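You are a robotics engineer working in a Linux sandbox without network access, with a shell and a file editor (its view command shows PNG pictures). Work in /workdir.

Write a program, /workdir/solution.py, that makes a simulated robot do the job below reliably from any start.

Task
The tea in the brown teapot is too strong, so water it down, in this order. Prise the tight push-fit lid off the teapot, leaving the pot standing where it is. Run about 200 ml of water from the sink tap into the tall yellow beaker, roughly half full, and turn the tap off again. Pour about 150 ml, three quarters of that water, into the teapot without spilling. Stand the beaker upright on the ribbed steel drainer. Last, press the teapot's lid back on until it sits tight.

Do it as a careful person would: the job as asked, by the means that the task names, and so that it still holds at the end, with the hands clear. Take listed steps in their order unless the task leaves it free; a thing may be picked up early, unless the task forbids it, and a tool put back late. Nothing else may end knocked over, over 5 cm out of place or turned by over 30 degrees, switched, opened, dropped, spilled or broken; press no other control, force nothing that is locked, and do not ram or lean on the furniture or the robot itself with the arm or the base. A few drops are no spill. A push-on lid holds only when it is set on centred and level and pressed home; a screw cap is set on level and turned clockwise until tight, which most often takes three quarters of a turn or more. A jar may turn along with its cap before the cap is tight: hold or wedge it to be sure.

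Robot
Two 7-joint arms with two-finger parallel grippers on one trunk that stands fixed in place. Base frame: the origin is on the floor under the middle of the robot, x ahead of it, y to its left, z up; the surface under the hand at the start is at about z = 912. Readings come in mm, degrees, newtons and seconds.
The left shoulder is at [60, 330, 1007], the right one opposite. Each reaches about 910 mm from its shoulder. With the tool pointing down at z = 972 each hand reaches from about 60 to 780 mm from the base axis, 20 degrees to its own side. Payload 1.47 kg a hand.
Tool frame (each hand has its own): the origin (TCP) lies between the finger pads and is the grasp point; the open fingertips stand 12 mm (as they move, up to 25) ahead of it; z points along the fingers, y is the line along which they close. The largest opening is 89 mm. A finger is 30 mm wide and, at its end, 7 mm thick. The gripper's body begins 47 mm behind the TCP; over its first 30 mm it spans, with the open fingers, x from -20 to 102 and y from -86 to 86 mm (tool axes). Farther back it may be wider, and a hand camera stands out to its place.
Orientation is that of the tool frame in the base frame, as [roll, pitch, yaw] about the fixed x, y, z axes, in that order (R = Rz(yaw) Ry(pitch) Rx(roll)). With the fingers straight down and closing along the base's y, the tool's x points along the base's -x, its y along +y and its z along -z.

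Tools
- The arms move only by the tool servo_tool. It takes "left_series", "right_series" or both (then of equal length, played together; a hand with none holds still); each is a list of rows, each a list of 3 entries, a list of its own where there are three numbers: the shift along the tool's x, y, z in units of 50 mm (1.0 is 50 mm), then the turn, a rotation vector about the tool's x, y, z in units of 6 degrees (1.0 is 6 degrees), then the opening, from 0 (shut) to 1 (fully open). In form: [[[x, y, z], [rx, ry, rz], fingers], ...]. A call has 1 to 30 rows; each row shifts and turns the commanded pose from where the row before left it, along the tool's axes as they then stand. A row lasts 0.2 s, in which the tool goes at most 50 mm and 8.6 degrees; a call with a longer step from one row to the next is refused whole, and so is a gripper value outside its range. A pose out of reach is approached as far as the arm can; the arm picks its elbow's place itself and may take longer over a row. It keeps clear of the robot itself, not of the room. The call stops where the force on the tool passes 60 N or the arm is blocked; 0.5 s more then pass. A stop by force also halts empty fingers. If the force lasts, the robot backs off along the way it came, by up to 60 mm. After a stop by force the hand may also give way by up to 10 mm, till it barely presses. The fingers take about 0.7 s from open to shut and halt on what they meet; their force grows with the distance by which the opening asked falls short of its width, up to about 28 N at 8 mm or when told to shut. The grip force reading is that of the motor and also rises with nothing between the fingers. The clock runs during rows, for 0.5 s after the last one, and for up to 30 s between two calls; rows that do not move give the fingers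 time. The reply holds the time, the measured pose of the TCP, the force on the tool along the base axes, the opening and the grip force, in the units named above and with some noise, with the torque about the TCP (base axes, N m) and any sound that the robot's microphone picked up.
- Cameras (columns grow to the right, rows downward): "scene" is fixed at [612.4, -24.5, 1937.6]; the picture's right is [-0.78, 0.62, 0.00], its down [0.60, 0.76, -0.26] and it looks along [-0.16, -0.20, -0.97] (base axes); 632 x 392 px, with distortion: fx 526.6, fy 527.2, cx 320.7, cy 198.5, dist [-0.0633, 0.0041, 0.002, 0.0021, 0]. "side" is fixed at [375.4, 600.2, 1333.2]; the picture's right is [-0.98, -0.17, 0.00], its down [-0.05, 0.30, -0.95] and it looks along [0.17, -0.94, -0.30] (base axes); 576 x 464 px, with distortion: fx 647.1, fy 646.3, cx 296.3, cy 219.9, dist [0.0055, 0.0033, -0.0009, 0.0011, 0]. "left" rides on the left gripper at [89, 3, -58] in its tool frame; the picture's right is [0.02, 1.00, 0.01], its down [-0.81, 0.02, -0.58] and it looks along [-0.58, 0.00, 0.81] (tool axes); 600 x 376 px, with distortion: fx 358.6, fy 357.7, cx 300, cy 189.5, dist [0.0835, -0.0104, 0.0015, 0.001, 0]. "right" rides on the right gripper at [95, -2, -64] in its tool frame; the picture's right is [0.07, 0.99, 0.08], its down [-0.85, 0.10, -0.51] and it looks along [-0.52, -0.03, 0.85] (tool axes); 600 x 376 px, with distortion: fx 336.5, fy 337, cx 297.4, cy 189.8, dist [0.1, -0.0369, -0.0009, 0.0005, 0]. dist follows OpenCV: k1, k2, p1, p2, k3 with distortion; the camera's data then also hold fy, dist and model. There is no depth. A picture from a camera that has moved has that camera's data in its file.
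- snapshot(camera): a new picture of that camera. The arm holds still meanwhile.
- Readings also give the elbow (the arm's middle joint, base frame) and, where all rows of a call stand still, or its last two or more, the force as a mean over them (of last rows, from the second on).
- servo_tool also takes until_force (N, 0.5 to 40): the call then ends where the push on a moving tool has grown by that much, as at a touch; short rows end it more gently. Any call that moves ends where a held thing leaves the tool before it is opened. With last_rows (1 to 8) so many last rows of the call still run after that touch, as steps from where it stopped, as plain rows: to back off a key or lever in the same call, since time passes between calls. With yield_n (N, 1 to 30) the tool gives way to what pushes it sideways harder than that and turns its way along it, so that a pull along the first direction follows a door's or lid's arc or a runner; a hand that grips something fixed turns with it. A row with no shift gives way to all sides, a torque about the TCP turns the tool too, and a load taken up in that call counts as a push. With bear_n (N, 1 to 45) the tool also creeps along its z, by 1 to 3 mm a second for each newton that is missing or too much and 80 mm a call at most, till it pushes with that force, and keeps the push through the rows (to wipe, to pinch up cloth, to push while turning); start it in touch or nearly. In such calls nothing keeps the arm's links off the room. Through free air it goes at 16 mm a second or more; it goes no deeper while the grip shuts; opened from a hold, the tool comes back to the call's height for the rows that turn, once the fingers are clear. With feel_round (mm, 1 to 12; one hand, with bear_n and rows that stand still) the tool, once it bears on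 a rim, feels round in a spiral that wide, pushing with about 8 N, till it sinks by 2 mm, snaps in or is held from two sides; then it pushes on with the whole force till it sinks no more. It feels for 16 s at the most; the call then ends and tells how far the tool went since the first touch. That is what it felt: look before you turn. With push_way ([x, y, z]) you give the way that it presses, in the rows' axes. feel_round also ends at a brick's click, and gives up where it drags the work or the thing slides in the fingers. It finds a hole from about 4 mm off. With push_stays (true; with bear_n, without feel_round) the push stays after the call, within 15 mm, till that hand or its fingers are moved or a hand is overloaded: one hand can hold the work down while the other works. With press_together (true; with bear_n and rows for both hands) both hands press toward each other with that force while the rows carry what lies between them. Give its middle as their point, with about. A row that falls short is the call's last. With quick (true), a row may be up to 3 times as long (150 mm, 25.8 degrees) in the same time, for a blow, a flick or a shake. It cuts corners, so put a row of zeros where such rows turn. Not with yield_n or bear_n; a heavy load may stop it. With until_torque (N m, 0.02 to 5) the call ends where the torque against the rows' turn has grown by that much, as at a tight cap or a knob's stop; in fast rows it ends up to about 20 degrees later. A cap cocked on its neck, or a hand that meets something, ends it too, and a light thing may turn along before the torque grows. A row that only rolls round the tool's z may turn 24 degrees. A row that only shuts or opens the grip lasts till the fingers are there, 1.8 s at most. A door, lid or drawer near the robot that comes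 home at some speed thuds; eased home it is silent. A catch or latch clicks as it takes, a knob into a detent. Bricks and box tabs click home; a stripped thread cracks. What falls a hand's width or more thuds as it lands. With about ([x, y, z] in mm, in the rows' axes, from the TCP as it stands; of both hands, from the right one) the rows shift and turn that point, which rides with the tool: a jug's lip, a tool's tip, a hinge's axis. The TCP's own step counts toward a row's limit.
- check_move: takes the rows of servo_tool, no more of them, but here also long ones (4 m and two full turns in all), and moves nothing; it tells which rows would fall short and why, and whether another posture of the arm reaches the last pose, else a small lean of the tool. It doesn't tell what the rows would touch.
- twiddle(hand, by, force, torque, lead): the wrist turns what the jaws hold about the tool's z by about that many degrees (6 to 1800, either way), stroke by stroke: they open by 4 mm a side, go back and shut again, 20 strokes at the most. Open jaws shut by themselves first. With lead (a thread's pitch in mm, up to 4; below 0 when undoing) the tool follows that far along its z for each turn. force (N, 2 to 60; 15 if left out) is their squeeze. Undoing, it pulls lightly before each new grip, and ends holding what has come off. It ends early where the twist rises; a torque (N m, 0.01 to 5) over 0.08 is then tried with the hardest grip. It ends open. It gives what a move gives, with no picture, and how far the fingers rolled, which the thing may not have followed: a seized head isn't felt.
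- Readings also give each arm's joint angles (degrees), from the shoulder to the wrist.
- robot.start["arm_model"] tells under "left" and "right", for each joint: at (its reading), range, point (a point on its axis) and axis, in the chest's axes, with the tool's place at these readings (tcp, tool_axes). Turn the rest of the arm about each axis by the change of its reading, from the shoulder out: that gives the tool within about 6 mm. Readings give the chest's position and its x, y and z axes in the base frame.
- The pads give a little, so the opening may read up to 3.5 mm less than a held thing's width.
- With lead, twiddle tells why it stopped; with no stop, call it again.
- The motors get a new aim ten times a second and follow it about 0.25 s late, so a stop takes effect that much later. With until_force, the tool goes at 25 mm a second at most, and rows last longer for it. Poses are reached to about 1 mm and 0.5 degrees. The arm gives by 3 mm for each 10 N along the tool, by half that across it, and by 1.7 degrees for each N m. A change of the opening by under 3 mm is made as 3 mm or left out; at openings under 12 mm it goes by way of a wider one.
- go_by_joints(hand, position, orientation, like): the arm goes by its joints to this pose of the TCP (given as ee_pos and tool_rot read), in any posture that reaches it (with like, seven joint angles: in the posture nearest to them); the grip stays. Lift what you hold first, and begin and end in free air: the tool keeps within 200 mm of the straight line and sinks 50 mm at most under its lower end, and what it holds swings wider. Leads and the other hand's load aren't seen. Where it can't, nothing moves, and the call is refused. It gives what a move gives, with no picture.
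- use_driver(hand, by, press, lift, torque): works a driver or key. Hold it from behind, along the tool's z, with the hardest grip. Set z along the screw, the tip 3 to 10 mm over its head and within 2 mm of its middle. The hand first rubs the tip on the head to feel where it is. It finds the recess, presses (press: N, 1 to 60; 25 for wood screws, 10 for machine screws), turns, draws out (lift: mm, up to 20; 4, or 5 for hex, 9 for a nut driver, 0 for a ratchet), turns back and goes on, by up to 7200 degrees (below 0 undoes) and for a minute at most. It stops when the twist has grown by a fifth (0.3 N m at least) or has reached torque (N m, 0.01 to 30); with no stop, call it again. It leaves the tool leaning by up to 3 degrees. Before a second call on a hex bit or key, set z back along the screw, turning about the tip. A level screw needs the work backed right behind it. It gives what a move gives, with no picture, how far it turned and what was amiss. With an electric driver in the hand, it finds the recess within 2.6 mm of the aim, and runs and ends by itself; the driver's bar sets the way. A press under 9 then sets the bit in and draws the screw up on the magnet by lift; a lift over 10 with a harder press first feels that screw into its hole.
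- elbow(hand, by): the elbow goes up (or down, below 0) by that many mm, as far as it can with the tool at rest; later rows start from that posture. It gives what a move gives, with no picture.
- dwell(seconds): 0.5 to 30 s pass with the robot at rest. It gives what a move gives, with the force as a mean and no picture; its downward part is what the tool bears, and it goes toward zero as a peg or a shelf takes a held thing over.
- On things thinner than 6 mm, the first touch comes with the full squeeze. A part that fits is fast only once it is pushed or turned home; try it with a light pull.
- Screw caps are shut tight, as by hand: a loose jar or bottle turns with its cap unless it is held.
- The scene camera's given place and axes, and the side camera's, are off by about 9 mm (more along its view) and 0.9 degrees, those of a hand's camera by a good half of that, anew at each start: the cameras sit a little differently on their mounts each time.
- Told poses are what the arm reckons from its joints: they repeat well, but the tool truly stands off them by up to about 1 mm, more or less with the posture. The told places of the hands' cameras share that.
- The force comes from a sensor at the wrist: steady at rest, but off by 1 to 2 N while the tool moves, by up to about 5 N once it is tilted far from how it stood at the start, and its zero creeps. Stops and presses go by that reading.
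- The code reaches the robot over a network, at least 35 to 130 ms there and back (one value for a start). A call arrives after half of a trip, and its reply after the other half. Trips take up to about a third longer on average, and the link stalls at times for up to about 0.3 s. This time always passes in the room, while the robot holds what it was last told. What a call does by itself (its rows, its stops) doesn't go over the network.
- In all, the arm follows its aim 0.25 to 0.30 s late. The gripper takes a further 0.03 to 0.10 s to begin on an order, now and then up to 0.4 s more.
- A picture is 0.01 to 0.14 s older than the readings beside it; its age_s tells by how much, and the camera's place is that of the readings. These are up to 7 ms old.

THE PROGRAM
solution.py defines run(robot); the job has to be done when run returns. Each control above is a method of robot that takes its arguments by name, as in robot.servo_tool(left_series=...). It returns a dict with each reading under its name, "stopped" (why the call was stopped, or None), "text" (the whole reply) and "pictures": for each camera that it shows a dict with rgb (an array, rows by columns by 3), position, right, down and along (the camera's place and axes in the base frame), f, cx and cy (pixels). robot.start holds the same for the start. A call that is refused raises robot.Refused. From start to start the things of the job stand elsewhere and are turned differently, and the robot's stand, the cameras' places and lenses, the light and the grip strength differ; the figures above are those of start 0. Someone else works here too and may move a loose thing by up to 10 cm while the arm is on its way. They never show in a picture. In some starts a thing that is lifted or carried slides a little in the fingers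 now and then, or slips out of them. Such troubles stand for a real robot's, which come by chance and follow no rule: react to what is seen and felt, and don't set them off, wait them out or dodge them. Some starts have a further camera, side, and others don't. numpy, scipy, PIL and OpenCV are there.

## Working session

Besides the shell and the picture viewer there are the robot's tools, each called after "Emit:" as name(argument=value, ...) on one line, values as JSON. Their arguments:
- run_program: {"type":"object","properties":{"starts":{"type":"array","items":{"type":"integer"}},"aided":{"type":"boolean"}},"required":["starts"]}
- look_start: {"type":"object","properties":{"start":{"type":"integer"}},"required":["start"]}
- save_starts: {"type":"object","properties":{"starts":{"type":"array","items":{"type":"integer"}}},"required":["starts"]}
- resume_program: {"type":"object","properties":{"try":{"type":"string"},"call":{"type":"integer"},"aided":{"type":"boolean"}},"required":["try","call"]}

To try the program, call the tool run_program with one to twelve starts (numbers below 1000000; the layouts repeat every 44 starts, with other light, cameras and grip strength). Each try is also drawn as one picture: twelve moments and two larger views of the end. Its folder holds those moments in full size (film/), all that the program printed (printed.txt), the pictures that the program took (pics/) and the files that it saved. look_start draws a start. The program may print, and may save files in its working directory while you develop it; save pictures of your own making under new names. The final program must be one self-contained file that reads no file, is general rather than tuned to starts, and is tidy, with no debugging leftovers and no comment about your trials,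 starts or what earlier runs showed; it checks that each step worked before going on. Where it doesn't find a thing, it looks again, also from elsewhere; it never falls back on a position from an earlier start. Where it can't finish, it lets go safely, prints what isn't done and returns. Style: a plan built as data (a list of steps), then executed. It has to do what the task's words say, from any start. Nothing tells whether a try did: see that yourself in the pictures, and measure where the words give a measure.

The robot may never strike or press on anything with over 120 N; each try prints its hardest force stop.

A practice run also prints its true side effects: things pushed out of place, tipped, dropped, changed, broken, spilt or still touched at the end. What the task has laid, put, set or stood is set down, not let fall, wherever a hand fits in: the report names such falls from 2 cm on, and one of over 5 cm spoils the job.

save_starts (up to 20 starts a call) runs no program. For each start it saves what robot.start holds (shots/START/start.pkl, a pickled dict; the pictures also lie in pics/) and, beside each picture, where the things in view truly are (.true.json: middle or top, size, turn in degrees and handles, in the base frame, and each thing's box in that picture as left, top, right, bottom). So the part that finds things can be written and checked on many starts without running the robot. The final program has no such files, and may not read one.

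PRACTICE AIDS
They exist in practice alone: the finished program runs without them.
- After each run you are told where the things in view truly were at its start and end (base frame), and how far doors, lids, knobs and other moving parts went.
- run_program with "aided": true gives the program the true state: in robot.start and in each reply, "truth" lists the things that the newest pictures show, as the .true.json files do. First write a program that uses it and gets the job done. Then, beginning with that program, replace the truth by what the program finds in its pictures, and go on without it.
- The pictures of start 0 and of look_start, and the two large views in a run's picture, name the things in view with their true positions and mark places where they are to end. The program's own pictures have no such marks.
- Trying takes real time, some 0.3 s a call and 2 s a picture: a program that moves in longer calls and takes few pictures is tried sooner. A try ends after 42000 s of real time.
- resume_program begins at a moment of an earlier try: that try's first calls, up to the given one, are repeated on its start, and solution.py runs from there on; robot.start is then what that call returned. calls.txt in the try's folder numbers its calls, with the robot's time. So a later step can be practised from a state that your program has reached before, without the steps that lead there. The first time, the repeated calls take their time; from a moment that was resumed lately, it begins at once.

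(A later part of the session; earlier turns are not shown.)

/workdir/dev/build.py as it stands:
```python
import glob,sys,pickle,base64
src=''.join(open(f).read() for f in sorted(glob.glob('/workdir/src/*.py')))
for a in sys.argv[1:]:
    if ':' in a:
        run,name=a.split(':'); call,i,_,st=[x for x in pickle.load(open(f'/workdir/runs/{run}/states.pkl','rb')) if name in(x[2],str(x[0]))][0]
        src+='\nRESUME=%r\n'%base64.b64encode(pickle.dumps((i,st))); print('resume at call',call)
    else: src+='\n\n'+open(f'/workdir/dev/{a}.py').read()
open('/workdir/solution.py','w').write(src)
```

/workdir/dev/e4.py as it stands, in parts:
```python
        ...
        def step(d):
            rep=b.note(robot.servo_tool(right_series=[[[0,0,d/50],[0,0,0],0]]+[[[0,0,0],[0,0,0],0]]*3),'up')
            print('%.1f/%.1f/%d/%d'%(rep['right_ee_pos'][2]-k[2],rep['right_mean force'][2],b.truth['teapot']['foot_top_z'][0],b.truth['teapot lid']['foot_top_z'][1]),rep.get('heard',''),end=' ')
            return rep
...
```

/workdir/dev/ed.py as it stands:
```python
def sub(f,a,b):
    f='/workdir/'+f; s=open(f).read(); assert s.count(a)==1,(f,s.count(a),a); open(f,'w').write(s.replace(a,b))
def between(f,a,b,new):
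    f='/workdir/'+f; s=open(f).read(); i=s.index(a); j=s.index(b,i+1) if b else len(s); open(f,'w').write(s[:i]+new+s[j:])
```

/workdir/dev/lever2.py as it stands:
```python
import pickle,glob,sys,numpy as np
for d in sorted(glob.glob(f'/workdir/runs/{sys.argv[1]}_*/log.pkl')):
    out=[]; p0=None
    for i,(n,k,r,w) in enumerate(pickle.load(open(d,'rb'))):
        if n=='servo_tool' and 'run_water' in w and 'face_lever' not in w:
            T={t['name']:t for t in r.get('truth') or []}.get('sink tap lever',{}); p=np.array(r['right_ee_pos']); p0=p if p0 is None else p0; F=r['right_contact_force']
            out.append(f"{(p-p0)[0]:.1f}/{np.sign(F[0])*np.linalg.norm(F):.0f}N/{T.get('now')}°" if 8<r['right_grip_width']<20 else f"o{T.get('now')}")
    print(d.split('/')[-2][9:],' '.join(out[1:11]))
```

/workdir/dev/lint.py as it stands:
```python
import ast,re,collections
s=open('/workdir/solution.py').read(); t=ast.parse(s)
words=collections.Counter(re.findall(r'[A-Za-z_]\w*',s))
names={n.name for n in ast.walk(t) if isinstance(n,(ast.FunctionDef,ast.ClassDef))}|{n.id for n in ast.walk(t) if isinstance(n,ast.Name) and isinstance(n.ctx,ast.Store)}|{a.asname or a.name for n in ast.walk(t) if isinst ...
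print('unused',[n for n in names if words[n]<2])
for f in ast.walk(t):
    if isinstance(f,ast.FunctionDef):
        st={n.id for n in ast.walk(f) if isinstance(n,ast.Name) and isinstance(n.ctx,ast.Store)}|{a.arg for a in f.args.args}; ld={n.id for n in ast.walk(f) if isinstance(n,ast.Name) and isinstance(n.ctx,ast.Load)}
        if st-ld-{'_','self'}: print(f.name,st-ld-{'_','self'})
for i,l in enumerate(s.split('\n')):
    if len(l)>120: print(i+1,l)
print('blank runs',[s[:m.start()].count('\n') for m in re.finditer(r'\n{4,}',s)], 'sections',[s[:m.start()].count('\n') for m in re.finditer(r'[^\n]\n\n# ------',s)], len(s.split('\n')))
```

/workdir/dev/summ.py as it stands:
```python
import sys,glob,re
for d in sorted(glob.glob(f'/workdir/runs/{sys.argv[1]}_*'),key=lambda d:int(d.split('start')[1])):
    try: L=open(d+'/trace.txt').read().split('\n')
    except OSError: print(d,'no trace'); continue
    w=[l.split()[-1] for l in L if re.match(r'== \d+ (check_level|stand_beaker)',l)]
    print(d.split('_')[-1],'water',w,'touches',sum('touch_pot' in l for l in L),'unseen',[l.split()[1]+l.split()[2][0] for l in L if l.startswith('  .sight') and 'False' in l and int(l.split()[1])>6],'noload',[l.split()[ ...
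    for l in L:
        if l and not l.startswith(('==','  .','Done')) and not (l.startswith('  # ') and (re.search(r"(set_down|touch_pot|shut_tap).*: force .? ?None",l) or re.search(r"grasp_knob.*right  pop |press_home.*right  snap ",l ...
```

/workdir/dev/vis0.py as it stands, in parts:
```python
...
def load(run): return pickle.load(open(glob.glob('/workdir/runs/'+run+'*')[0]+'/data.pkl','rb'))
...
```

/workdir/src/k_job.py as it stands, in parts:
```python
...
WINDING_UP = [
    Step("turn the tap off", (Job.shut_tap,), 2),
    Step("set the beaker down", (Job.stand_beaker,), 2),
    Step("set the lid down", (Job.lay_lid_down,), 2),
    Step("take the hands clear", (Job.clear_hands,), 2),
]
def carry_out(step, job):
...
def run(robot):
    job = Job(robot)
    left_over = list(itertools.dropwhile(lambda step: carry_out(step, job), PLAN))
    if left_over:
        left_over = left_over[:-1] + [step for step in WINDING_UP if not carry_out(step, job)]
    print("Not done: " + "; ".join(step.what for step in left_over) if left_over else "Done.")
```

Emit:
run_program(starts=[2026,2072,2121,2167,2215,2260,2305,2350,2395,2440,2485,2530])

```text
start 2026: the program ran to its end; ended at 240 s after 144 calls; force stops 0; side effects: none; picture: runs/037_start2026/film.png
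truly, at the start (base frame, mm): teapot middle [583.0, -207.0, 970.0], turned -5.0 degrees; yellow beaker middle [495.0, -44.0, 971.0], turned 143.0 degrees; teapot lid middle [585.0, -207.0, 1045.0], turned -5.0 degrees; dinner plate middle [565.0, -405.0, 1050.0], turned -95.0 degrees; dinner plate middle [561.0, -444.0, 1040.0], turned -95.0 degrees; steel side plate middle [558.0, -484.0, 1029.0], turned -95.0 degrees; dinner plate middle [554.0, -530.0, 1049.0], turned -95.0 degrees
truly, at the end (base frame, mm): teapot middle [585.0, -205.0, 970.0], turned -5.0 degrees; yellow beaker middle [466.0, -70.0, 971.0], turned 141.0 degrees; dinner plate middle [565.0, -405.0, 1050.0], turned -95.0 degrees; dinner plate middle [561.0, -444.0, 1040.0], turned -95.0 degrees; steel side plate middle [558.0, -484.0, 1029.0], turned -95.0 degrees; dinner plate middle [554.0, -530.0, 1049.0], turned -95.0 degrees; teapot lid middle [587.0, -205.0, 1045.0], turned -33.0 degrees; steel side plate middle [551.0, -563.0, 1013.0], turned -95.0 degrees
truly, parts that move: sink tap spout turns from 0 (shut) to 60 (open) degrees: -52 at the start, -52 to -52 on the way, -52 at the end; sink tap lever turns from 0 (shut) to 40 (open) degrees: 0 at the start, 0 to 6.6 on the way, -0 at the end

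start 2072: the program ran to its end; ended at 230 s after 146 calls; force stops 0; side effects: none; picture: runs/037_start2072/film.png
truly, at the start (base frame, mm): teapot middle [577.0, -98.0, 970.0], turned 13.0 degrees; yellow beaker middle [455.0, 54.0, 971.0], turned 79.0 degrees; teapot lid middle [579.0, -97.0, 1045.0], turned 13.0 degrees; sink tap spout middle [777.0, 144.0, 1162.0], turned to -52.0 degrees (shut 0.0, open 60.0)
truly, at the end (base frame, mm): teapot middle [574.0, -95.0, 970.0], turned 13.0 degrees; yellow beaker middle [484.0, 20.0, 971.0], turned 82.0 degrees; dinner plate middle [653.0, -301.0, 1050.0], turned -87.0 degrees; dinner plate middle [655.0, -341.0, 1040.0], turned -86.0 degrees; dinner plate middle [661.0, -427.0, 1049.0], turned -86.0 degrees; steel side plate middle [658.0, -381.0, 1029.0], turned -86.0 degrees; teapot lid middle [577.0, -94.0, 1045.0], turned 14.0 degrees; steel side plate middle [663.0, -460.0, 1013.0], turned -86.0 degrees
truly, parts that move: sink tap spout turns from 0 (shut) to 60 (open) degrees: -52 at the start, -52 to -52 on the way, -52 at the end; sink tap lever turns from 0 (shut) to 40 (open) degrees: 0 at the start, 0 to 6.7 on the way, 0 at the end

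start 2121: the program ran to its end; ended at 272 s after 156 calls; force stops 0; side effects: none; picture: runs/037_start2121/film.png
truly, at the start (base frame, mm): teapot middle [689.0, -138.0, 964.0], turned 7.0 degrees; yellow beaker middle [471.0, -55.0, 965.0], turned -120.0 degrees; sink drainer top [648.0, -160.0, 902.0], turned -91.0 degrees; dinner plate middle [650.0, -351.0, 1044.0], turned -91.0 degrees
truly, at the end (base frame, mm): teapot middle [689.0, -138.0, 964.0], turned 7.0 degrees; yellow beaker middle [507.0, -17.0, 965.0], turned -76.0 degrees; sink drainer top [648.0, -160.0, 902.0], turned -91.0 degrees; dinner plate middle [650.0, -351.0, 1044.0], turned -91.0 degrees; dinner plate middle [649.0, -391.0, 1033.0], turned -91.0 degrees; dinner plate middle [648.0, -477.0, 1043.0], turned -91.0 degrees; steel side plate middle [649.0, -430.0, 1023.0], turned -91.0 degrees; steel side plate middle [647.0, -510.0, 1007.0], turned -91.0 degrees
truly, parts that move: sink tap spout turns from 0 (shut) to 60 (open) degrees: -52 at the start, -52 to -52 on the way, -52 at the end; sink tap lever turns from 0 (shut) to 40 (open) degrees: 0 at the start, 0 to 4.6 on the way, -0 at the end

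start 2167: the program ran to its end; ended at 220 s after 139 calls; force stops 0; side effects: none; picture: runs/037_start2167/film.png
truly, at the start (base frame, mm): teapot middle [572.0, -236.0, 975.0], turned -168.0 degrees; yellow beaker middle [580.0, -54.0, 977.0], turned 33.0 degrees; teapot lid middle [570.0, -236.0, 1050.0], turned -168.0 degrees; dinner plate middle [597.0, -405.0, 1056.0], turned -89.0 degrees; dinner plate middle [598.0, -445.0, 1045.0], turned -89.0 degrees; sink tap spout middle [741.0, 34.0, 1168.0], turned to -52.0 degrees (shut 0.0, open 60.0); steel side plate middle [598.0, -485.0, 1035.0], turned -89.0 degrees
truly, at the end (base frame, mm): teapot middle [573.0, -236.0, 975.0], turned -169.0 degrees; yellow beaker middle [638.0, -74.0, 977.0], turned 49.0 degrees; dinner plate middle [597.0, -405.0, 1056.0], turned -89.0 degrees; teapot lid middle [571.0, -236.0, 1050.0], turned -139.0 degrees; dinner plate middle [598.0, -445.0, 1045.0], turned -89.0 degrees; steel side plate middle [598.0, -485.0, 1035.0], turned -89.0 degrees; dinner plate middle [599.0, -531.0, 1055.0], turned -89.0 degrees
truly, parts that move: sink tap spout turns from 0 (shut) to 60 (open) degrees: -52 at the start, -52 to -52 on the way, -52 at the end; sink tap lever turns from 0 (shut) to 40 (open) degrees: 0 at the start, 0 to 6.5 on the way, -0 at the end

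start 2215: the program ran to its end; ended at 239 s after 150 calls; force stops 0; side effects: none; picture: runs/037_start2215/film.png
truly, at the start (base frame, mm): teapot middle [678.0, -269.0, 973.0], turned -179.0 degrees; yellow beaker middle [523.0, -59.0, 974.0], turned -69.0 degrees; sink tap spout middle [856.0, -24.0, 1165.0], turned to -52.0 degrees (shut 0.0, open 60.0); teapot lid middle [676.0, -269.0, 1048.0], turned -179.0 degrees
truly, at the end (base frame, mm): teapot middle [679.0, -268.0, 973.0], turned -179.0 degrees; yellow beaker middle [546.0, -102.0, 974.0], turned -70.0 degrees; dinner plate middle [664.0, -444.0, 1053.0], turned -96.0 degrees; teapot lid middle [677.0, -268.0, 1048.0], turned -177.0 degrees; dinner plate middle [660.0, -484.0, 1042.0], turned -95.0 degrees; steel side plate middle [657.0, -524.0, 1032.0], turned -95.0 degrees; dinner plate middle [652.0, -570.0, 1052.0], turned -95.0 degrees
truly, parts that move: sink tap spout turns from 0 (shut) to 60 (open) degrees: -52 at the start, -52 to -52 on the way, -52 at the end; sink tap lever turns from 0 (shut) to 40 (open) degrees: 0 at the start, 0 to 7.3 on the way, -0 at the end

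start 2260: the program ran to its end; ended at 242 s after 141 calls; force stops 0; side effects: none; picture: runs/037_start2260/film.png
truly, at the start (base frame, mm): teapot middle [558.0, -240.0, 966.0], turned -6.0 degrees; yellow beaker middle [725.0, -96.0, 968.0], turned 87.0 degrees; sink drainer top [614.0, -265.0, 905.0], turned -96.0 degrees; teapot lid middle [560.0, -241.0, 1041.0], turned -6.0 degrees; dinner plate middle [601.0, -455.0, 1046.0], turned -96.0 degrees
truly, at the end (base frame, mm): teapot middle [558.0, -241.0, 966.0], turned -6.0 degrees; yellow beaker middle [707.0, -132.0, 968.0], turned 70.0 degrees; sink drainer top [614.0, -265.0, 905.0], turned -96.0 degrees; teapot lid middle [561.0, -241.0, 1041.0], turned -36.0 degrees; dinner plate middle [601.0, -455.0, 1046.0], turned -96.0 degrees; dinner plate middle [597.0, -495.0, 1036.0], turned -96.0 degrees; steel side plate middle [593.0, -534.0, 1025.0], turned -96.0 degrees; dinner plate middle [588.0, -580.0, 1045.0], turned -96.0 degrees
truly, parts that move: sink tap spout turns from 0 (shut) to 60 (open) degrees: -52 at the start, -52 to -52 on the way, -52 at the end; sink tap lever turns from 0 (shut) to 40 (open) degrees: 0 at the start, 0 to 6.1 on the way, 0 at the end

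start 2305: the program ran to its end; ended at 234 s after 148 calls; force stops 0; side effects: none; picture: runs/037_start2305/film.png
truly, at the start (base frame, mm): teapot middle [675.0, -220.0, 962.0], turned 75.0 degrees; yellow beaker middle [468.0, -91.0, 963.0], turned -41.0 degrees; sink drainer top [606.0, -279.0, 901.0], turned -96.0 degrees; teapot lid middle [675.0, -218.0, 1037.0], turned 75.0 degrees; dinner plate middle [591.0, -469.0, 1042.0], turned -96.0 degrees; dinner plate middle [587.0, -509.0, 1032.0], turned -96.0 degrees
truly, at the end (base frame, mm): teapot middle [674.0, -219.0, 962.0], turned 75.0 degrees; yellow beaker middle [476.0, -120.0, 963.0], turned 20.0 degrees; sink drainer top [606.0, -279.0, 901.0], turned -96.0 degrees; dinner plate middle [591.0, -469.0, 1042.0], turned -96.0 degrees; dinner plate middle [587.0, -509.0, 1032.0], turned -96.0 degrees; steel side plate middle [583.0, -548.0, 1021.0], turned -96.0 degrees; dinner plate middle [578.0, -594.0, 1041.0], turned -96.0 degrees; teapot lid middle [675.0, -217.0, 1037.0], turned 79.0 degrees
truly, parts that move: sink tap spout turns from 0 (shut) to 60 (open) degrees: -52 at the start, -52 to -52 on the way, -52 at the end; sink tap lever turns from 0 (shut) to 40 (open) degrees: 0 at the start, 0 to 6 on the way, 0 at the end

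start 2350: the program ran to its end; ended at 239 s after 145 calls; force stops 0; side effects: none; picture: runs/037_start2350/film.png
truly, at the start (base frame, mm): teapot middle [620.0, -116.0, 961.0], turned 5.0 degrees; yellow beaker middle [409.0, -68.0, 962.0], turned -165.0 degrees; sink drainer top [576.0, -143.0, 900.0], turned -91.0 degrees; dinner plate middle [577.0, -334.0, 1041.0], turned -91.0 degrees; teapot lid middle [623.0, -116.0, 1036.0], turned 5.0 degrees; dinner plate middle [576.0, -373.0, 1031.0], turned -91.0 degrees; sink tap spout middle [738.0, 100.0, 1153.0], turned to -52.0 degrees (shut 0.0, open 60.0); steel side plate middle [575.0, -413.0, 1020.0], turned -91.0 degrees; dinner plate middle [574.0, -460.0, 1040.0], turned -91.0 degrees
truly, at the end (base frame, mm): teapot middle [621.0, -116.0, 961.0], turned 5.0 degrees; yellow beaker middle [429.0, -88.0, 962.0], turned -148.0 degrees; sink drainer top [576.0, -143.0, 900.0], turned -91.0 degrees; dinner plate middle [577.0, -334.0, 1041.0], turned -91.0 degrees; dinner plate middle [576.0, -373.0, 1031.0], turned -91.0 degrees; dinner plate middle [574.0, -460.0, 1040.0], turned -91.0 degrees; steel side plate middle [575.0, -413.0, 1020.0], turned -91.0 degrees; teapot lid middle [623.0, -115.0, 1036.0], turned 6.0 degrees
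truly, parts that move: sink tap spout turns from 0 (shut) to 60 (open) degrees: -52 at the start, -52 to -52 on the way, -52 at the end; sink tap lever turns from 0 (shut) to 40 (open) degrees: 0 at the start, 0 to 7.3 on the way, 0 at the end; corner cupboard door turns from 0 (shut) to 78 (open) degrees: 0 at the start, 0 to 0 on the way, 0 at the end

start 2395: the program ran to its end; ended at 235 s after 148 calls; force stops 0; side effects: none; picture: runs/037_start2395/film.png
truly, at the start (base frame, mm): teapot middle [568.0, -136.0, 969.0], turned -79.0 degrees; yellow beaker middle [406.0, -132.0, 970.0], turned -73.0 degrees; teapot lid middle [569.0, -138.0, 1044.0], turned -79.0 degrees; dinner plate middle [593.0, -350.0, 1049.0], turned -88.0 degrees; dinner plate middle [594.0, -390.0, 1039.0], turned -88.0 degrees; steel side plate middle [596.0, -429.0, 1028.0], turned -88.0 degrees; sink tap spout middle [728.0, 92.0, 1161.0], turned to -52.0 degrees (shut 0.0, open 60.0); dinner plate middle [597.0, -476.0, 1048.0], turned -88.0 degrees
truly, at the end (base frame, mm): teapot middle [569.0, -137.0, 969.0], turned -79.0 degrees; yellow beaker middle [678.0, -15.0, 970.0], turned -102.0 degrees; dinner plate middle [593.0, -350.0, 1049.0], turned -88.0 degrees; dinner plate middle [594.0, -390.0, 1039.0], turned -88.0 degrees; steel side plate middle [596.0, -429.0, 1028.0], turned -88.0 degrees; dinner plate middle [597.0, -476.0, 1048.0], turned -88.0 degrees; teapot lid middle [570.0, -139.0, 1044.0], turned -79.0 degrees; steel side plate middle [599.0, -509.0, 1012.0], turned -88.0 degrees
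truly, parts that move: sink tap spout turns from 0 (shut) to 60 (open) degrees: -52 at the start, -52 to -52 on the way, -52 at the end; sink tap lever turns from 0 (shut) to 40 (open) degrees: 0 at the start, 0 to 6.7 on the way, 0 at the end

start 2440: the program ran to its end; ended at 269 s after 160 calls; force stops 0; side effects: none; picture: runs/037_start2440/film.png
truly, at the start (base frame, mm): teapot middle [734.0, -213.0, 974.0], turned 172.0 degrees; yellow beaker middle [466.0, -81.0, 974.0], turned 146.0 degrees; sink drainer top [584.0, -252.0, 912.0], turned -96.0 degrees; sink tap spout middle [766.0, -24.0, 1165.0], turned to -52.0 degrees (shut 0.0, open 60.0); dinner plate middle [569.0, -442.0, 1053.0], turned -96.0 degrees; washing up liquid bottle cap middle [841.0, 108.0, 1155.0], turned -137.0 degrees; dinner plate middle [564.0, -482.0, 1043.0], turned -96.0 degrees; teapot lid middle [730.0, -212.0, 1049.0], turned 172.0 degrees; steel side plate middle [560.0, -521.0, 1032.0], turned -96.0 degrees; washing up liquid bottle middle [841.0, 107.0, 1038.0], turned -137.0 degrees
truly, at the end (base frame, mm): teapot middle [735.0, -214.0, 974.0], turned 172.0 degrees; yellow beaker middle [456.0, -95.0, 974.0], turned -151.0 degrees; sink drainer top [584.0, -252.0, 912.0], turned -96.0 degrees; dinner plate middle [569.0, -442.0, 1053.0], turned -96.0 degrees; dinner plate middle [564.0, -482.0, 1043.0], turned -96.0 degrees; steel side plate middle [560.0, -521.0, 1032.0], turned -96.0 degrees; dinner plate middle [555.0, -567.0, 1052.0], turned -96.0 degrees; steel side plate middle [552.0, -600.0, 1016.0], turned -96.0 degrees
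truly, parts that move: sink tap spout turns from 0 (shut) to 60 (open) degrees: -52 at the start, -52 to -52 on the way, -52 at the end; sink tap lever turns from 0 (shut) to 40 (open) degrees: 0 at the start, 0 to 6.1 on the way, 0 at the end

start 2485: the program ran to its end; ended at 232 s after 143 calls; force stops 0; side effects: none; picture: runs/037_start2485/film.png
truly, at the start (base frame, mm): teapot middle [658.0, -169.0, 965.0], turned 11.0 degrees; yellow beaker middle [449.0, -162.0, 966.0], turned -128.0 degrees; sink drainer top [626.0, -174.0, 904.0], turned -93.0 degrees; sink tap spout middle [794.0, 64.0, 1157.0], turned to -52.0 degrees (shut 0.0, open 60.0); teapot lid middle [660.0, -168.0, 1040.0], turned 11.0 degrees
truly, at the end (base frame, mm): teapot middle [660.0, -170.0, 965.0], turned 12.0 degrees; yellow beaker middle [485.0, -120.0, 966.0], turned -135.0 degrees; sink drainer top [626.0, -174.0, 904.0], turned -93.0 degrees; dinner plate middle [622.0, -365.0, 1045.0], turned -93.0 degrees; dinner plate middle [620.0, -405.0, 1034.0], turned -93.0 degrees; dinner plate middle [616.0, -491.0, 1044.0], turned -93.0 degrees; steel side plate middle [618.0, -445.0, 1024.0], turned -93.0 degrees; teapot lid middle [662.0, -170.0, 1040.0], turned 41.0 degrees
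truly, parts that move: sink tap spout turns from 0 (shut) to 60 (open) degrees: -52 at the start, -52 to -52 on the way, -52 at the end; sink tap lever turns from 0 (shut) to 40 (open) degrees: 0 at the start, 0 to 7.6 on the way, -0 at the end

start 2530: the program ran to its end; ended at 221 s after 146 calls; force stops 0; side effects: none; picture: runs/037_start2530/film.png
truly, at the start (base frame, mm): teapot middle [596.0, -147.0, 977.0], turned -1.0 degrees; yellow beaker middle [513.0, 7.0, 978.0], turned 175.0 degrees; teapot lid middle [598.0, -147.0, 1052.0], turned -1.0 degrees; dinner plate middle [596.0, -345.0, 1057.0], turned -92.0 degrees; dinner plate middle [595.0, -385.0, 1046.0], turned -91.0 degrees; steel side plate middle [594.0, -425.0, 1036.0], turned -91.0 degrees; dinner plate middle [592.0, -471.0, 1056.0], turned -91.0 degrees
truly, at the end (base frame, mm): teapot middle [597.0, -146.0, 977.0], turned -1.0 degrees; yellow beaker middle [700.0, -15.0, 978.0], turned -118.0 degrees; dinner plate middle [596.0, -345.0, 1057.0], turned -92.0 degrees; dinner plate middle [595.0, -385.0, 1046.0], turned -91.0 degrees; dinner plate middle [592.0, -471.0, 1056.0], turned -91.0 degrees; steel side plate middle [594.0, -425.0, 1036.0], turned -91.0 degrees; teapot lid middle [599.0, -146.0, 1052.0], turned -1.0 degrees
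truly, parts that move: sink tap spout turns from 0 (shut) to 60 (open) degrees: -52 at the start, -52 to -52 on the way, -52 at the end; sink tap lever turns from 0 (shut) to 40 (open) degrees: 0 at the start, 0 to 7 on the way, -0 at the end
```

```bash
cd /workdir; python dev/summ.py 037 2>&1 | cut -c1-200; for d in runs/037_*; do echo -n "$(basename $d): "; grep -v '^\s*[#.=]' $d/printed.txt | tr '\n' '|' | cut -c1-250; echo; done
```

```text
start2026 water ['200', '49'] touches 1 unseen [] noload [] nogauge 1
start2072 water ['199', '50'] touches 1 unseen [] noload [] nogauge 1
        #posture 9 [ 26.5 -26.7  22.4 124.1  91.8 -11.1 -67.4] [33.0, -25.5, 17.9, 123.6, 91.5, -14.0, -69.0]
        #posture 20 [  85.1  -10.3  -51.2   98.2  109.2   -8.2 -111.3] [79.0, -9.5, -46.0, 99.4, 106.5, -7.0, -107.3]
        # 141 ['touch_pot'] servo_tool right stopped in row 7 (right hand): force l snap [-1.3, -0.2, -0.7]
start2121 water ['201', '51'] touches 1 unseen [] noload [] nogauge 3
        #posture 9 [ 22.5 -12.   31.8 114.5  82.  -13.2 -60.6] [21.4, -11.7, 32.7, 112.9, 88.2, -12.9, -66.9]
        #posture 18 [ 82.6  -6.1 -36.8 111.7  57.8  -6.3 -40.9] [81.7, -5.5, -35.7, 110.6, 62.8, -5.9, -45.4]
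        #posture 19 [ 73.3   1.2 -44.7 101.1  34.   23.9 -23.8] [67.1, 1.2, -38.3, 101.1, 33.7, 23.6, -23.7]
        #posture 20 [ 63.9   8.5 -52.5  90.4  10.2  54.   -6.8] [58.2, 7.8, -45.8, 90.2, 8.4, 54.0, -5.6]
        # 93 ['push_lever_home'] servo_tool right stopped in row 26 (right hand): force  None [-2.0, 0.5, 0.6]
start2167 water ['198', '50'] touches 1 unseen [] noload [] nogauge 2
start2215 water ['197', '55'] touches 1 unseen [] noload [] nogauge 0
        #drift 84 right [  5.2  79.1 -26.   -2.2  54.3  58.4 -35.7] [ 15.3  54.8 -18.8  43.1  54.7  44.7 -53.1]
start2260 water ['200', '53'] touches 1 unseen [] noload [] nogauge 1
        #drift 36 left [ 42.1   9.  -15.4 113.9 -39.6  -9.9  38.9] [ 41.1   8.1 -10.9 116.8 -17.7 -10.3  17.8]
start2305 water ['201', '52'] touches 1 unseen [] noload [] nogauge 3
start2350 water ['196', '55'] touches 1 unseen [] noload [] nogauge 3
        #drift 5 left [-29.3  -5.9  86.1 134.2  69.2 -62.9 -39.4] [-33.3 -22.9  84.4 136.   73.  -48.3 -31.7]
        #posture 22 [ 66.4  -4.5 -59.7  33.8  52.2  70.1 -58.4] [54.2, -3.5, -51.6, 34.0, 56.6, 71.1, -59.2]
        #posture 41 [ 68.9  -3.8 -40.1  83.2  15.7  71.3  -6.4] [75.9, -4.0, -46.5, 83.0, 15.1, 71.3, -6.0]
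start2395 water ['200', '53'] touches 1 unseen [] noload [] nogauge 1
start2440 water ['200', '46'] touches 1 unseen ['31t', '99t', '102t', '105t', '146t', '148t'] noload [] nogauge 2
        #posture 18 [ 74.3  -2.1 -36.1 109.6  65.1  -5.5 -44.5] [68.3, -1.8, -30.2, 109.2, 68.0, -5.2, -46.9]
        # 154 ['feel_for_seat'] servo_tool right  snap [-0.2, -1.1, -0.5]
start2485 water ['192', '42'] touches 1 unseen [] noload [] nogauge 2
start2530 water ['200', '56'] touches 1 unseen [] noload [] nogauge 1
        #posture 53 [ 37.3  -0.8  -7.8 108.3  22.3  77.6 -28.1] [26.0, -0.7, 3.6, 107.9, 22.1, 77.9, -27.8]
        #drift 121 left [ 53.9 -36.4 -25.3  88.2 -22.3 104.6  10.9] [ 130.1   32.9 -160.4   88.5   24.8  105.5  -31.3]
037_start2026: 
037_start2072: 
037_start2121: 
037_start2167: 
037_start2215: 
037_start2260: 
037_start2305: 
037_start2350: 
037_start2395: 
037_start2440: 
037_start2485: 
037_start2530: 
```

View /workdir/runs/037_start2121/film.png

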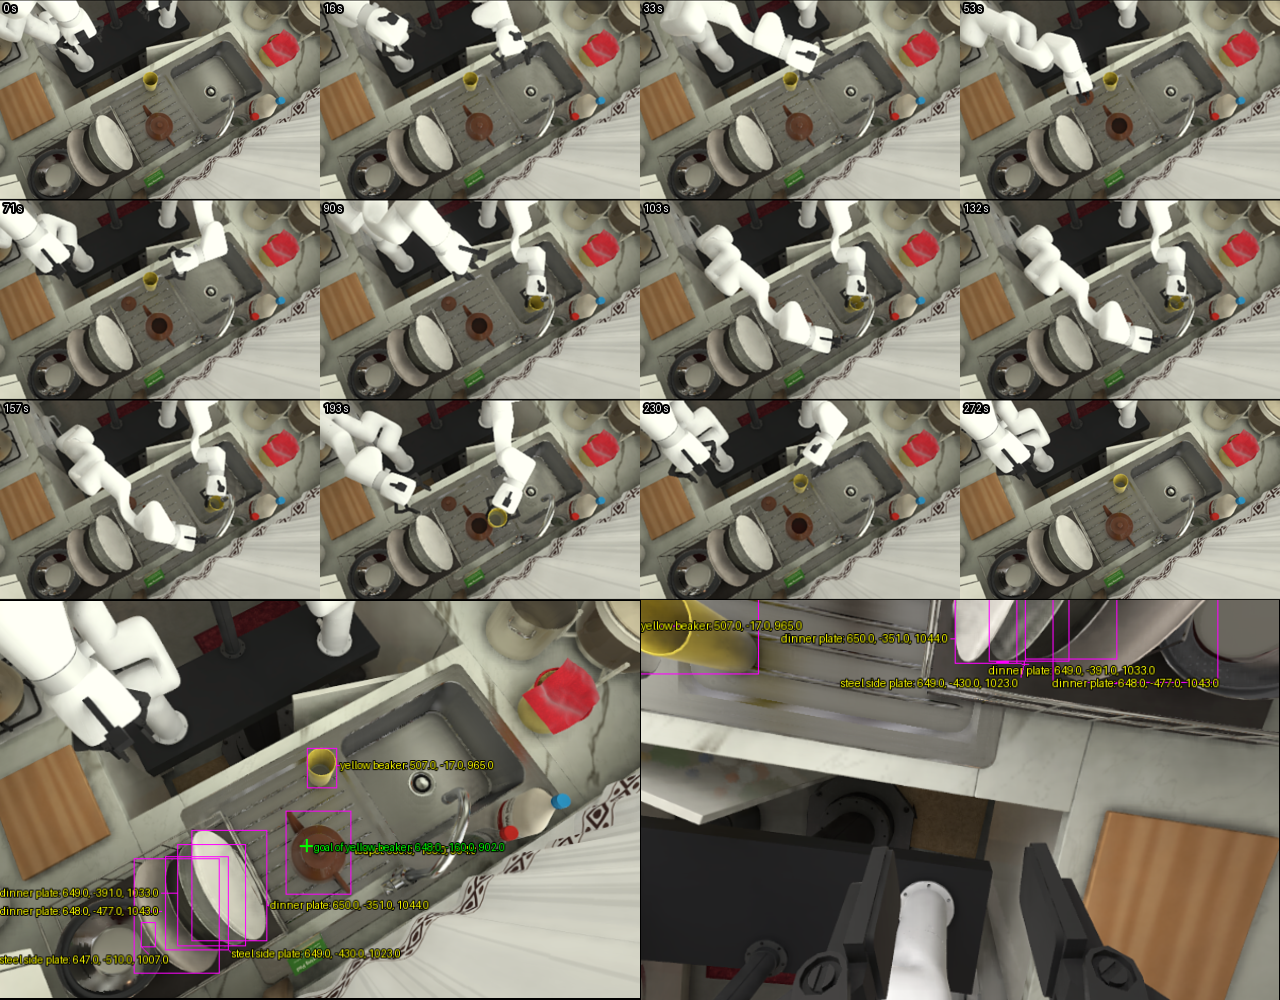

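```bash
cd /workdir && for d in runs/037_*; do echo -n "$(basename $d): $(tail -1 $d/trace.txt) snaps $(grep -c snap $d/trace.txt); "; done; echo; python - <<'E'
import json,glob
for f in sorted(glob.glob('shots/9/pics/*.true.json'))[:4]:
    T=json.load(open(f)); T=T if isinstance(T,list) else T.get('things',T)
    for t in T:
        if 'drainer' in t['name']: print(f,{k:t[k] for k in t if k!='box'})
E
cat src/f_world.py | sed -n 55,101p; grep -n -B2 -A12 "93 \[" runs/037_start2121/trace.txt | cut -c1-160 | head -30; python dev/lever2.py 037 2>&1 | tail -30 | cut -c1-220
```

```text
037_start2026: Done. snaps 1; 037_start2072: Done. snaps 1; 037_start2121: Done. snaps 1; 037_start2167: Done. snaps 1; 037_start2215: Done. snaps 1; 037_start2260: Done. snaps 1; 037_start2305: Done. snaps 1; 037_start2350: Done. snaps 1; 037_start2395: Done. snaps 1; 037_start2440: Done. snaps 1; 037_start2485: Done. snaps 1; 037_start2530: Done. snaps 1; 
shots/9/pics/000_left.true.json {'name': 'sink drainer', 'top': [648.0, -160.0, 902.0], 'size': [395.0, 400.0], 'yaw': -91.0}
shots/9/pics/000_right.true.json {'name': 'sink drainer', 'top': [648.0, -160.0, 902.0], 'size': [395.0, 400.0], 'yaw': -91.0}
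shots/9/pics/000_scene.true.json {'name': 'sink drainer', 'top': [648.0, -160.0, 902.0], 'size': [395.0, 400.0], 'yaw': -91.0}
shots/9/pics/000_side.true.json {'name': 'sink drainer', 'top': [648.0, -160.0, 902.0], 'size': [395.0, 400.0], 'yaw': -91.0}
        heights = carry(np.linalg.inv(frame), points)[:, 2]
        real = (heights < 7.5) | (heights > LID_HEIGHT - 0.5)
        return [(self.colour, points[real], normals[real], 0.0)]


class World:
    def __init__(self, robot):
        self.link = Link(robot)
        self.hands = self.left, self.right = [Hand(name, self.link) for name in HANDS]
        self.things = self.pot, self.lid, self.beaker = (
            Teapot("teapot", "brown", POT_PROFILE, POT_BALLS),
            Lid("lid", "brown", LID_PROFILE, LID_BALLS, KNOB_WIDTH),
            Thing("beaker", "yellow", BEAKER_PROFILE, BEAKER_BALLS, 70.0))
        self.top, self.water = 912.0, 0.0
        self.sink = self.neck = None
        self.reserved = np.zeros((0, 4))

    def other(self, hand):
        return self.right if hand is self.left else self.left

    def drainer_middle(self):
        return carry(self.sink, [np.mean(FREE_DRAINER[:2]), np.mean(FREE_DRAINER[2:]), 0])

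    def boxes(self):
        """Pairs of a frame and the boxes that stand in it."""
        if self.sink is None:
            return [(np.eye(4), np.array([POLE, *UNSEEN_KITCHEN]))]
        return [(np.eye(4), np.array([POLE])), (self.sink, np.array(list(KITCHEN.values())))]

    def balls(self, without=()):
        """The tap's and the things' balls, leaving out those named."""
        parts = {thing.name: thing.bulk() for thing in self.things}
        if self.sink is not None:
            body = np.vstack([beads(tube, 14) for tube in (TAP_COLUMN, TAP_RISER, LEVER_HUB)])
            parts["tap"] = np.vstack([carry_balls(self.sink, body), carry_balls(self.neck, beads(TAP_NECK, 14))])
            parts["lever"] = carry_balls(self.sink, beads(LEVER_ROD, 10))
        return np.vstack([np.zeros((0, 4))] + [balls for name, balls in parts.items() if name not in without])

    def free_spots(self, thing, border, spacing=25):
        """Places on the drainer for the thing, each with its gap to the other things."""
        x0, x1, y0, y1 = np.array(FREE_DRAINER) + border * np.array([1, -1, 1, -1])
        grid = itertools.product(*(np.linspace(a, b, int((b - a) / spacing) + 2) for a, b in ((x0, x1), (y0, y1))), [0])
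        spots = carry(self.sink, list(grid))
        spots[:, 2] = self.top
        balls = self.balls([thing.name])
        gaps = (length(spots[:, None, :2] - balls[:, :2]) - balls[:, 3]).min(axis=1) - thing.profile[:, 0].max()
        return [(spot, gap) for spot, gap in zip(spots, gaps) if gap > 8]
58-  .load 82 beaker 1 True [-75.5  -0.2  21.7] 106.1 lean 0.9 None
59-  .gauge 82 137.0 exp 173 184.2 [-7.9 -0.5  1.5]
60:  # 93 ['push_lever_home'] servo_tool right stopped in row 26 (right hand): force  None [-2.0, 0.5, 0.6]
61-  .load 96 beaker 1 True [-75.3  -0.3  21.9] 106.1 lean 0.9 None
62-  .gauge 96 160.0 exp 184 200.6 [-0.3  0.   0.4]
63-  .load 99 beaker 1 True [-75.3  -0.4  21.9] 106.1 lean 0.9 None
64-  .gauge 99 172.4 exp 184 200.6 [-0.4  0.2  0.5]
65-== 100 check_level 174.6 water 201
66-== 100 pick_beaker_up 174.6 water 201
67-== 100 pour 174.6 water 201
68-  .sight 103 teapot right True [ 692.8 -137.7  903.1] stand 2 None
69-  .reach 106 left [-60. -45.  44.]
70-  .sight 108 teapot right True [ 693.5 -137.   904.2] stand 2 None
71-  .load 109 beaker 2 True [-73.6  -0.8  22.3] 106.3 lean 0.7 None
72-  .sight 111 teapot right True [ 693.8 -136.7  904.6] stand 2 None
2026 -0.6/-5N/None° -8.8/-4N/None° -0.8/-12N/None° 0.7/-16N/None° 0.7/-25N/None° oNone oNone oNone
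2072 0.0/3N/None° -8.2/3N/None° -1.7/-16N/None° 0.5/-18N/None° 2.5/-21N/None° 5.2/-24N/None° oNone oNone oNone
2121 -1.3/-3N/None° -7.4/13N/None° -4.5/-29N/None° -3.3/-35N/None° -1.9/-39N/None° -1.2/-46N/None° oNone oNone oNone oNone
2167 -0.6/-2N/None° -9.0/-1N/None° -0.2/-9N/None° 1.5/-15N/None° 1.6/-25N/None° oNone oNone oNone
2215 0.0/3N/None° -8.5/2N/None° -1.2/-13N/None° 0.0/-18N/None° 1.2/-22N/None° 1.9/-44N/None° 3.7/-49N/None° oNone oNone oNone
2260 -1.8/-4N/None° -9.5/-3N/None° -2.1/-15N/None° -0.7/-21N/None° -0.7/-32N/None° oNone oNone oNone
2305 0.6/3N/None° -7.4/5N/None° -1.4/-17N/None° 0.2/-20N/None° 1.4/-26N/None° 2.1/-32N/None° oNone oNone oNone
2350 -0.4/-2N/None° -9.2/-2N/None° -0.1/-9N/None° 1.0/-13N/None° 1.5/-21N/None° 1.6/-28N/None° oNone oNone oNone
2395 -0.5/-3N/None° -9.4/-3N/None° -0.9/-11N/None° 0.5/-14N/None° 0.9/-24N/None° 1.0/-31N/None° oNone oNone oNone
2440 -1.2/-3N/None° -8.9/-0N/None° -1.3/-14N/None° -0.1/-21N/None° 0.0/-31N/None° oNone oNone oNone
2485 0.0/2N/None° -8.8/-3N/None° -1.0/-13N/None° -0.1/-17N/None° 1.0/-21N/None° 1.6/-30N/None° oNone oNone oNone
2530 0.0/5N/None° -8.8/5N/None° -1.1/-12N/None° 0.1/-16N/None° 1.5/-22N/None° 1.5/-33N/None° oNone oNone oNone
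```

View /workdir/runs/037_start2440/film.png

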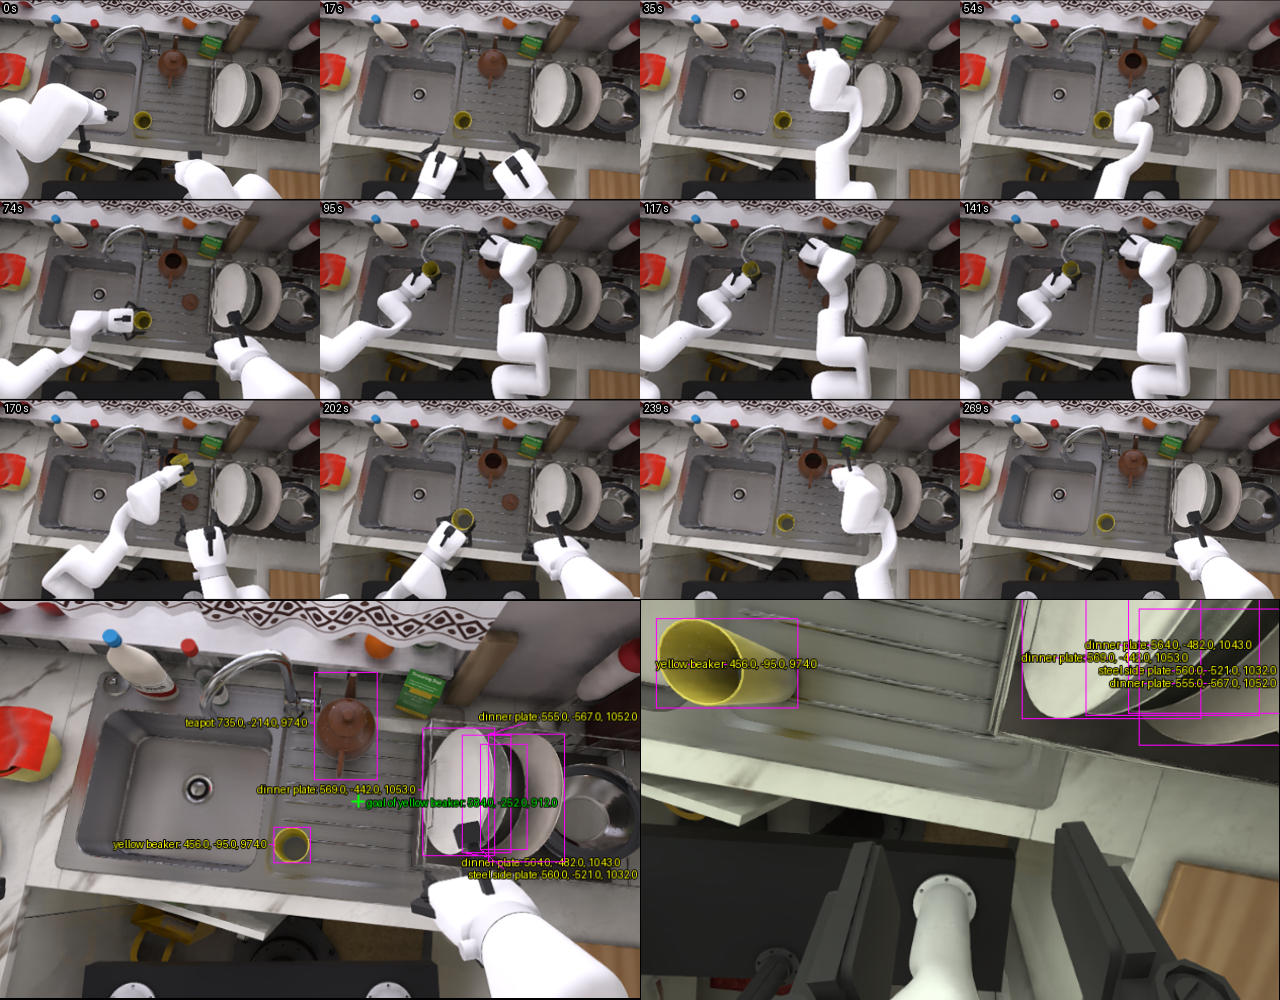

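```bash
cd /workdir && PYTHONPATH=dev python - <<'E'
from ed import sub
sub('src/k_job.py','''    if left_over:
        left_over = left_over[:-1] + [step for step in WINDING_UP if not carry_out(step, job)]
    print("Not done: " + "; ".join(step.what for step in left_over) if left_over else "Done.")''','''    if left_over:
        left_over = left_over[:-1] + [step for step in WINDING_UP if not carry_out(step, job)]
        print("Not done: " + "; ".join(step.what for step in left_over))
    else:
        print(f"Done: ran about {job.filled:.0f} ml of water and poured about {job.filled - job.world.water:.0f} ml.")''')
E
python dev/build.py; python dev/lint.py; wc -l solution.py; grep -nE "truth|open\(|pickle|debug|\.pkl|\.json" solution.py | head; grep -n "^\s*#" solution.py | cut -c1-150
```

```text
unused []
blank runs [] sections [] 1996
1995 solution.py
1218:    def mouth_is_open(self, view):
1518:            self.pot.covered = not self.eyes.mouth_is_open(self.look_at(self.pot, self.right, [90, 84, 70]))
44:# ---------------------------------------------------------------- geometry
123:# ---------------------------------------------------------------- the arms
125:# Balls that fill each link: (joints that carry it, joint at its origin, joint whose axis runs
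126:# along it, joint whose axis is its side), then rows of (across, side, along, radius).
141:# One finger's balls, shut and fully open.
216:# ---------------------------------------------------------------- the things' shapes
218:# Profiles are (radius, height) in a frame at the middle of the thing's foot.
225:# Tubes are rows of (x, y, z, radius). The pot's spout points along its x.
229:# The sink's frame is at the tap's foot, with x toward the wall and y toward the bowl.
238:# Rectangles and boxes are (least x, most x, least y, most y[, least z, most z]).
265:# These are in the base frame: the camera's pole, and where the kitchen may be till the sink is found.
319:# Spout and handle look alike from above, so room is left for both on either side.
328:# ---------------------------------------------------------------- seeing
425:# ---------------------------------------------------------------- working the robot
567:# ---------------------------------------------------------------- what is known of the room
668:# ---------------------------------------------------------------- planning moves
672:# Moves by the joints keep within these angles: for a more cramped posture the robot may choose another.
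894:# ---------------------------------------------------------------- finding things in pictures
1052:# ---------------------------------------------------------------- keeping track of things
1245:# ---------------------------------------------------------------- the ways of doing each thing
1391:# ---------------------------------------------------------------- the steps
1394:# The beaker keeps 50 ml at this tilt, and this much less for each further degree.
1396:# Where the lid is tried round the place at which the pot's mouth was seen.
1398:# Where the left hand may wait, with heights over the drainer; the right hand's places mirror these.
1429:    # ---- looking
1512:    # ---- the lid
1646:    # ---- the beaker
1754:    # ---- the water
1947:# ---------------------------------------------------------------- the plan
1968:# What is still done where a step of the plan has failed for good.
```

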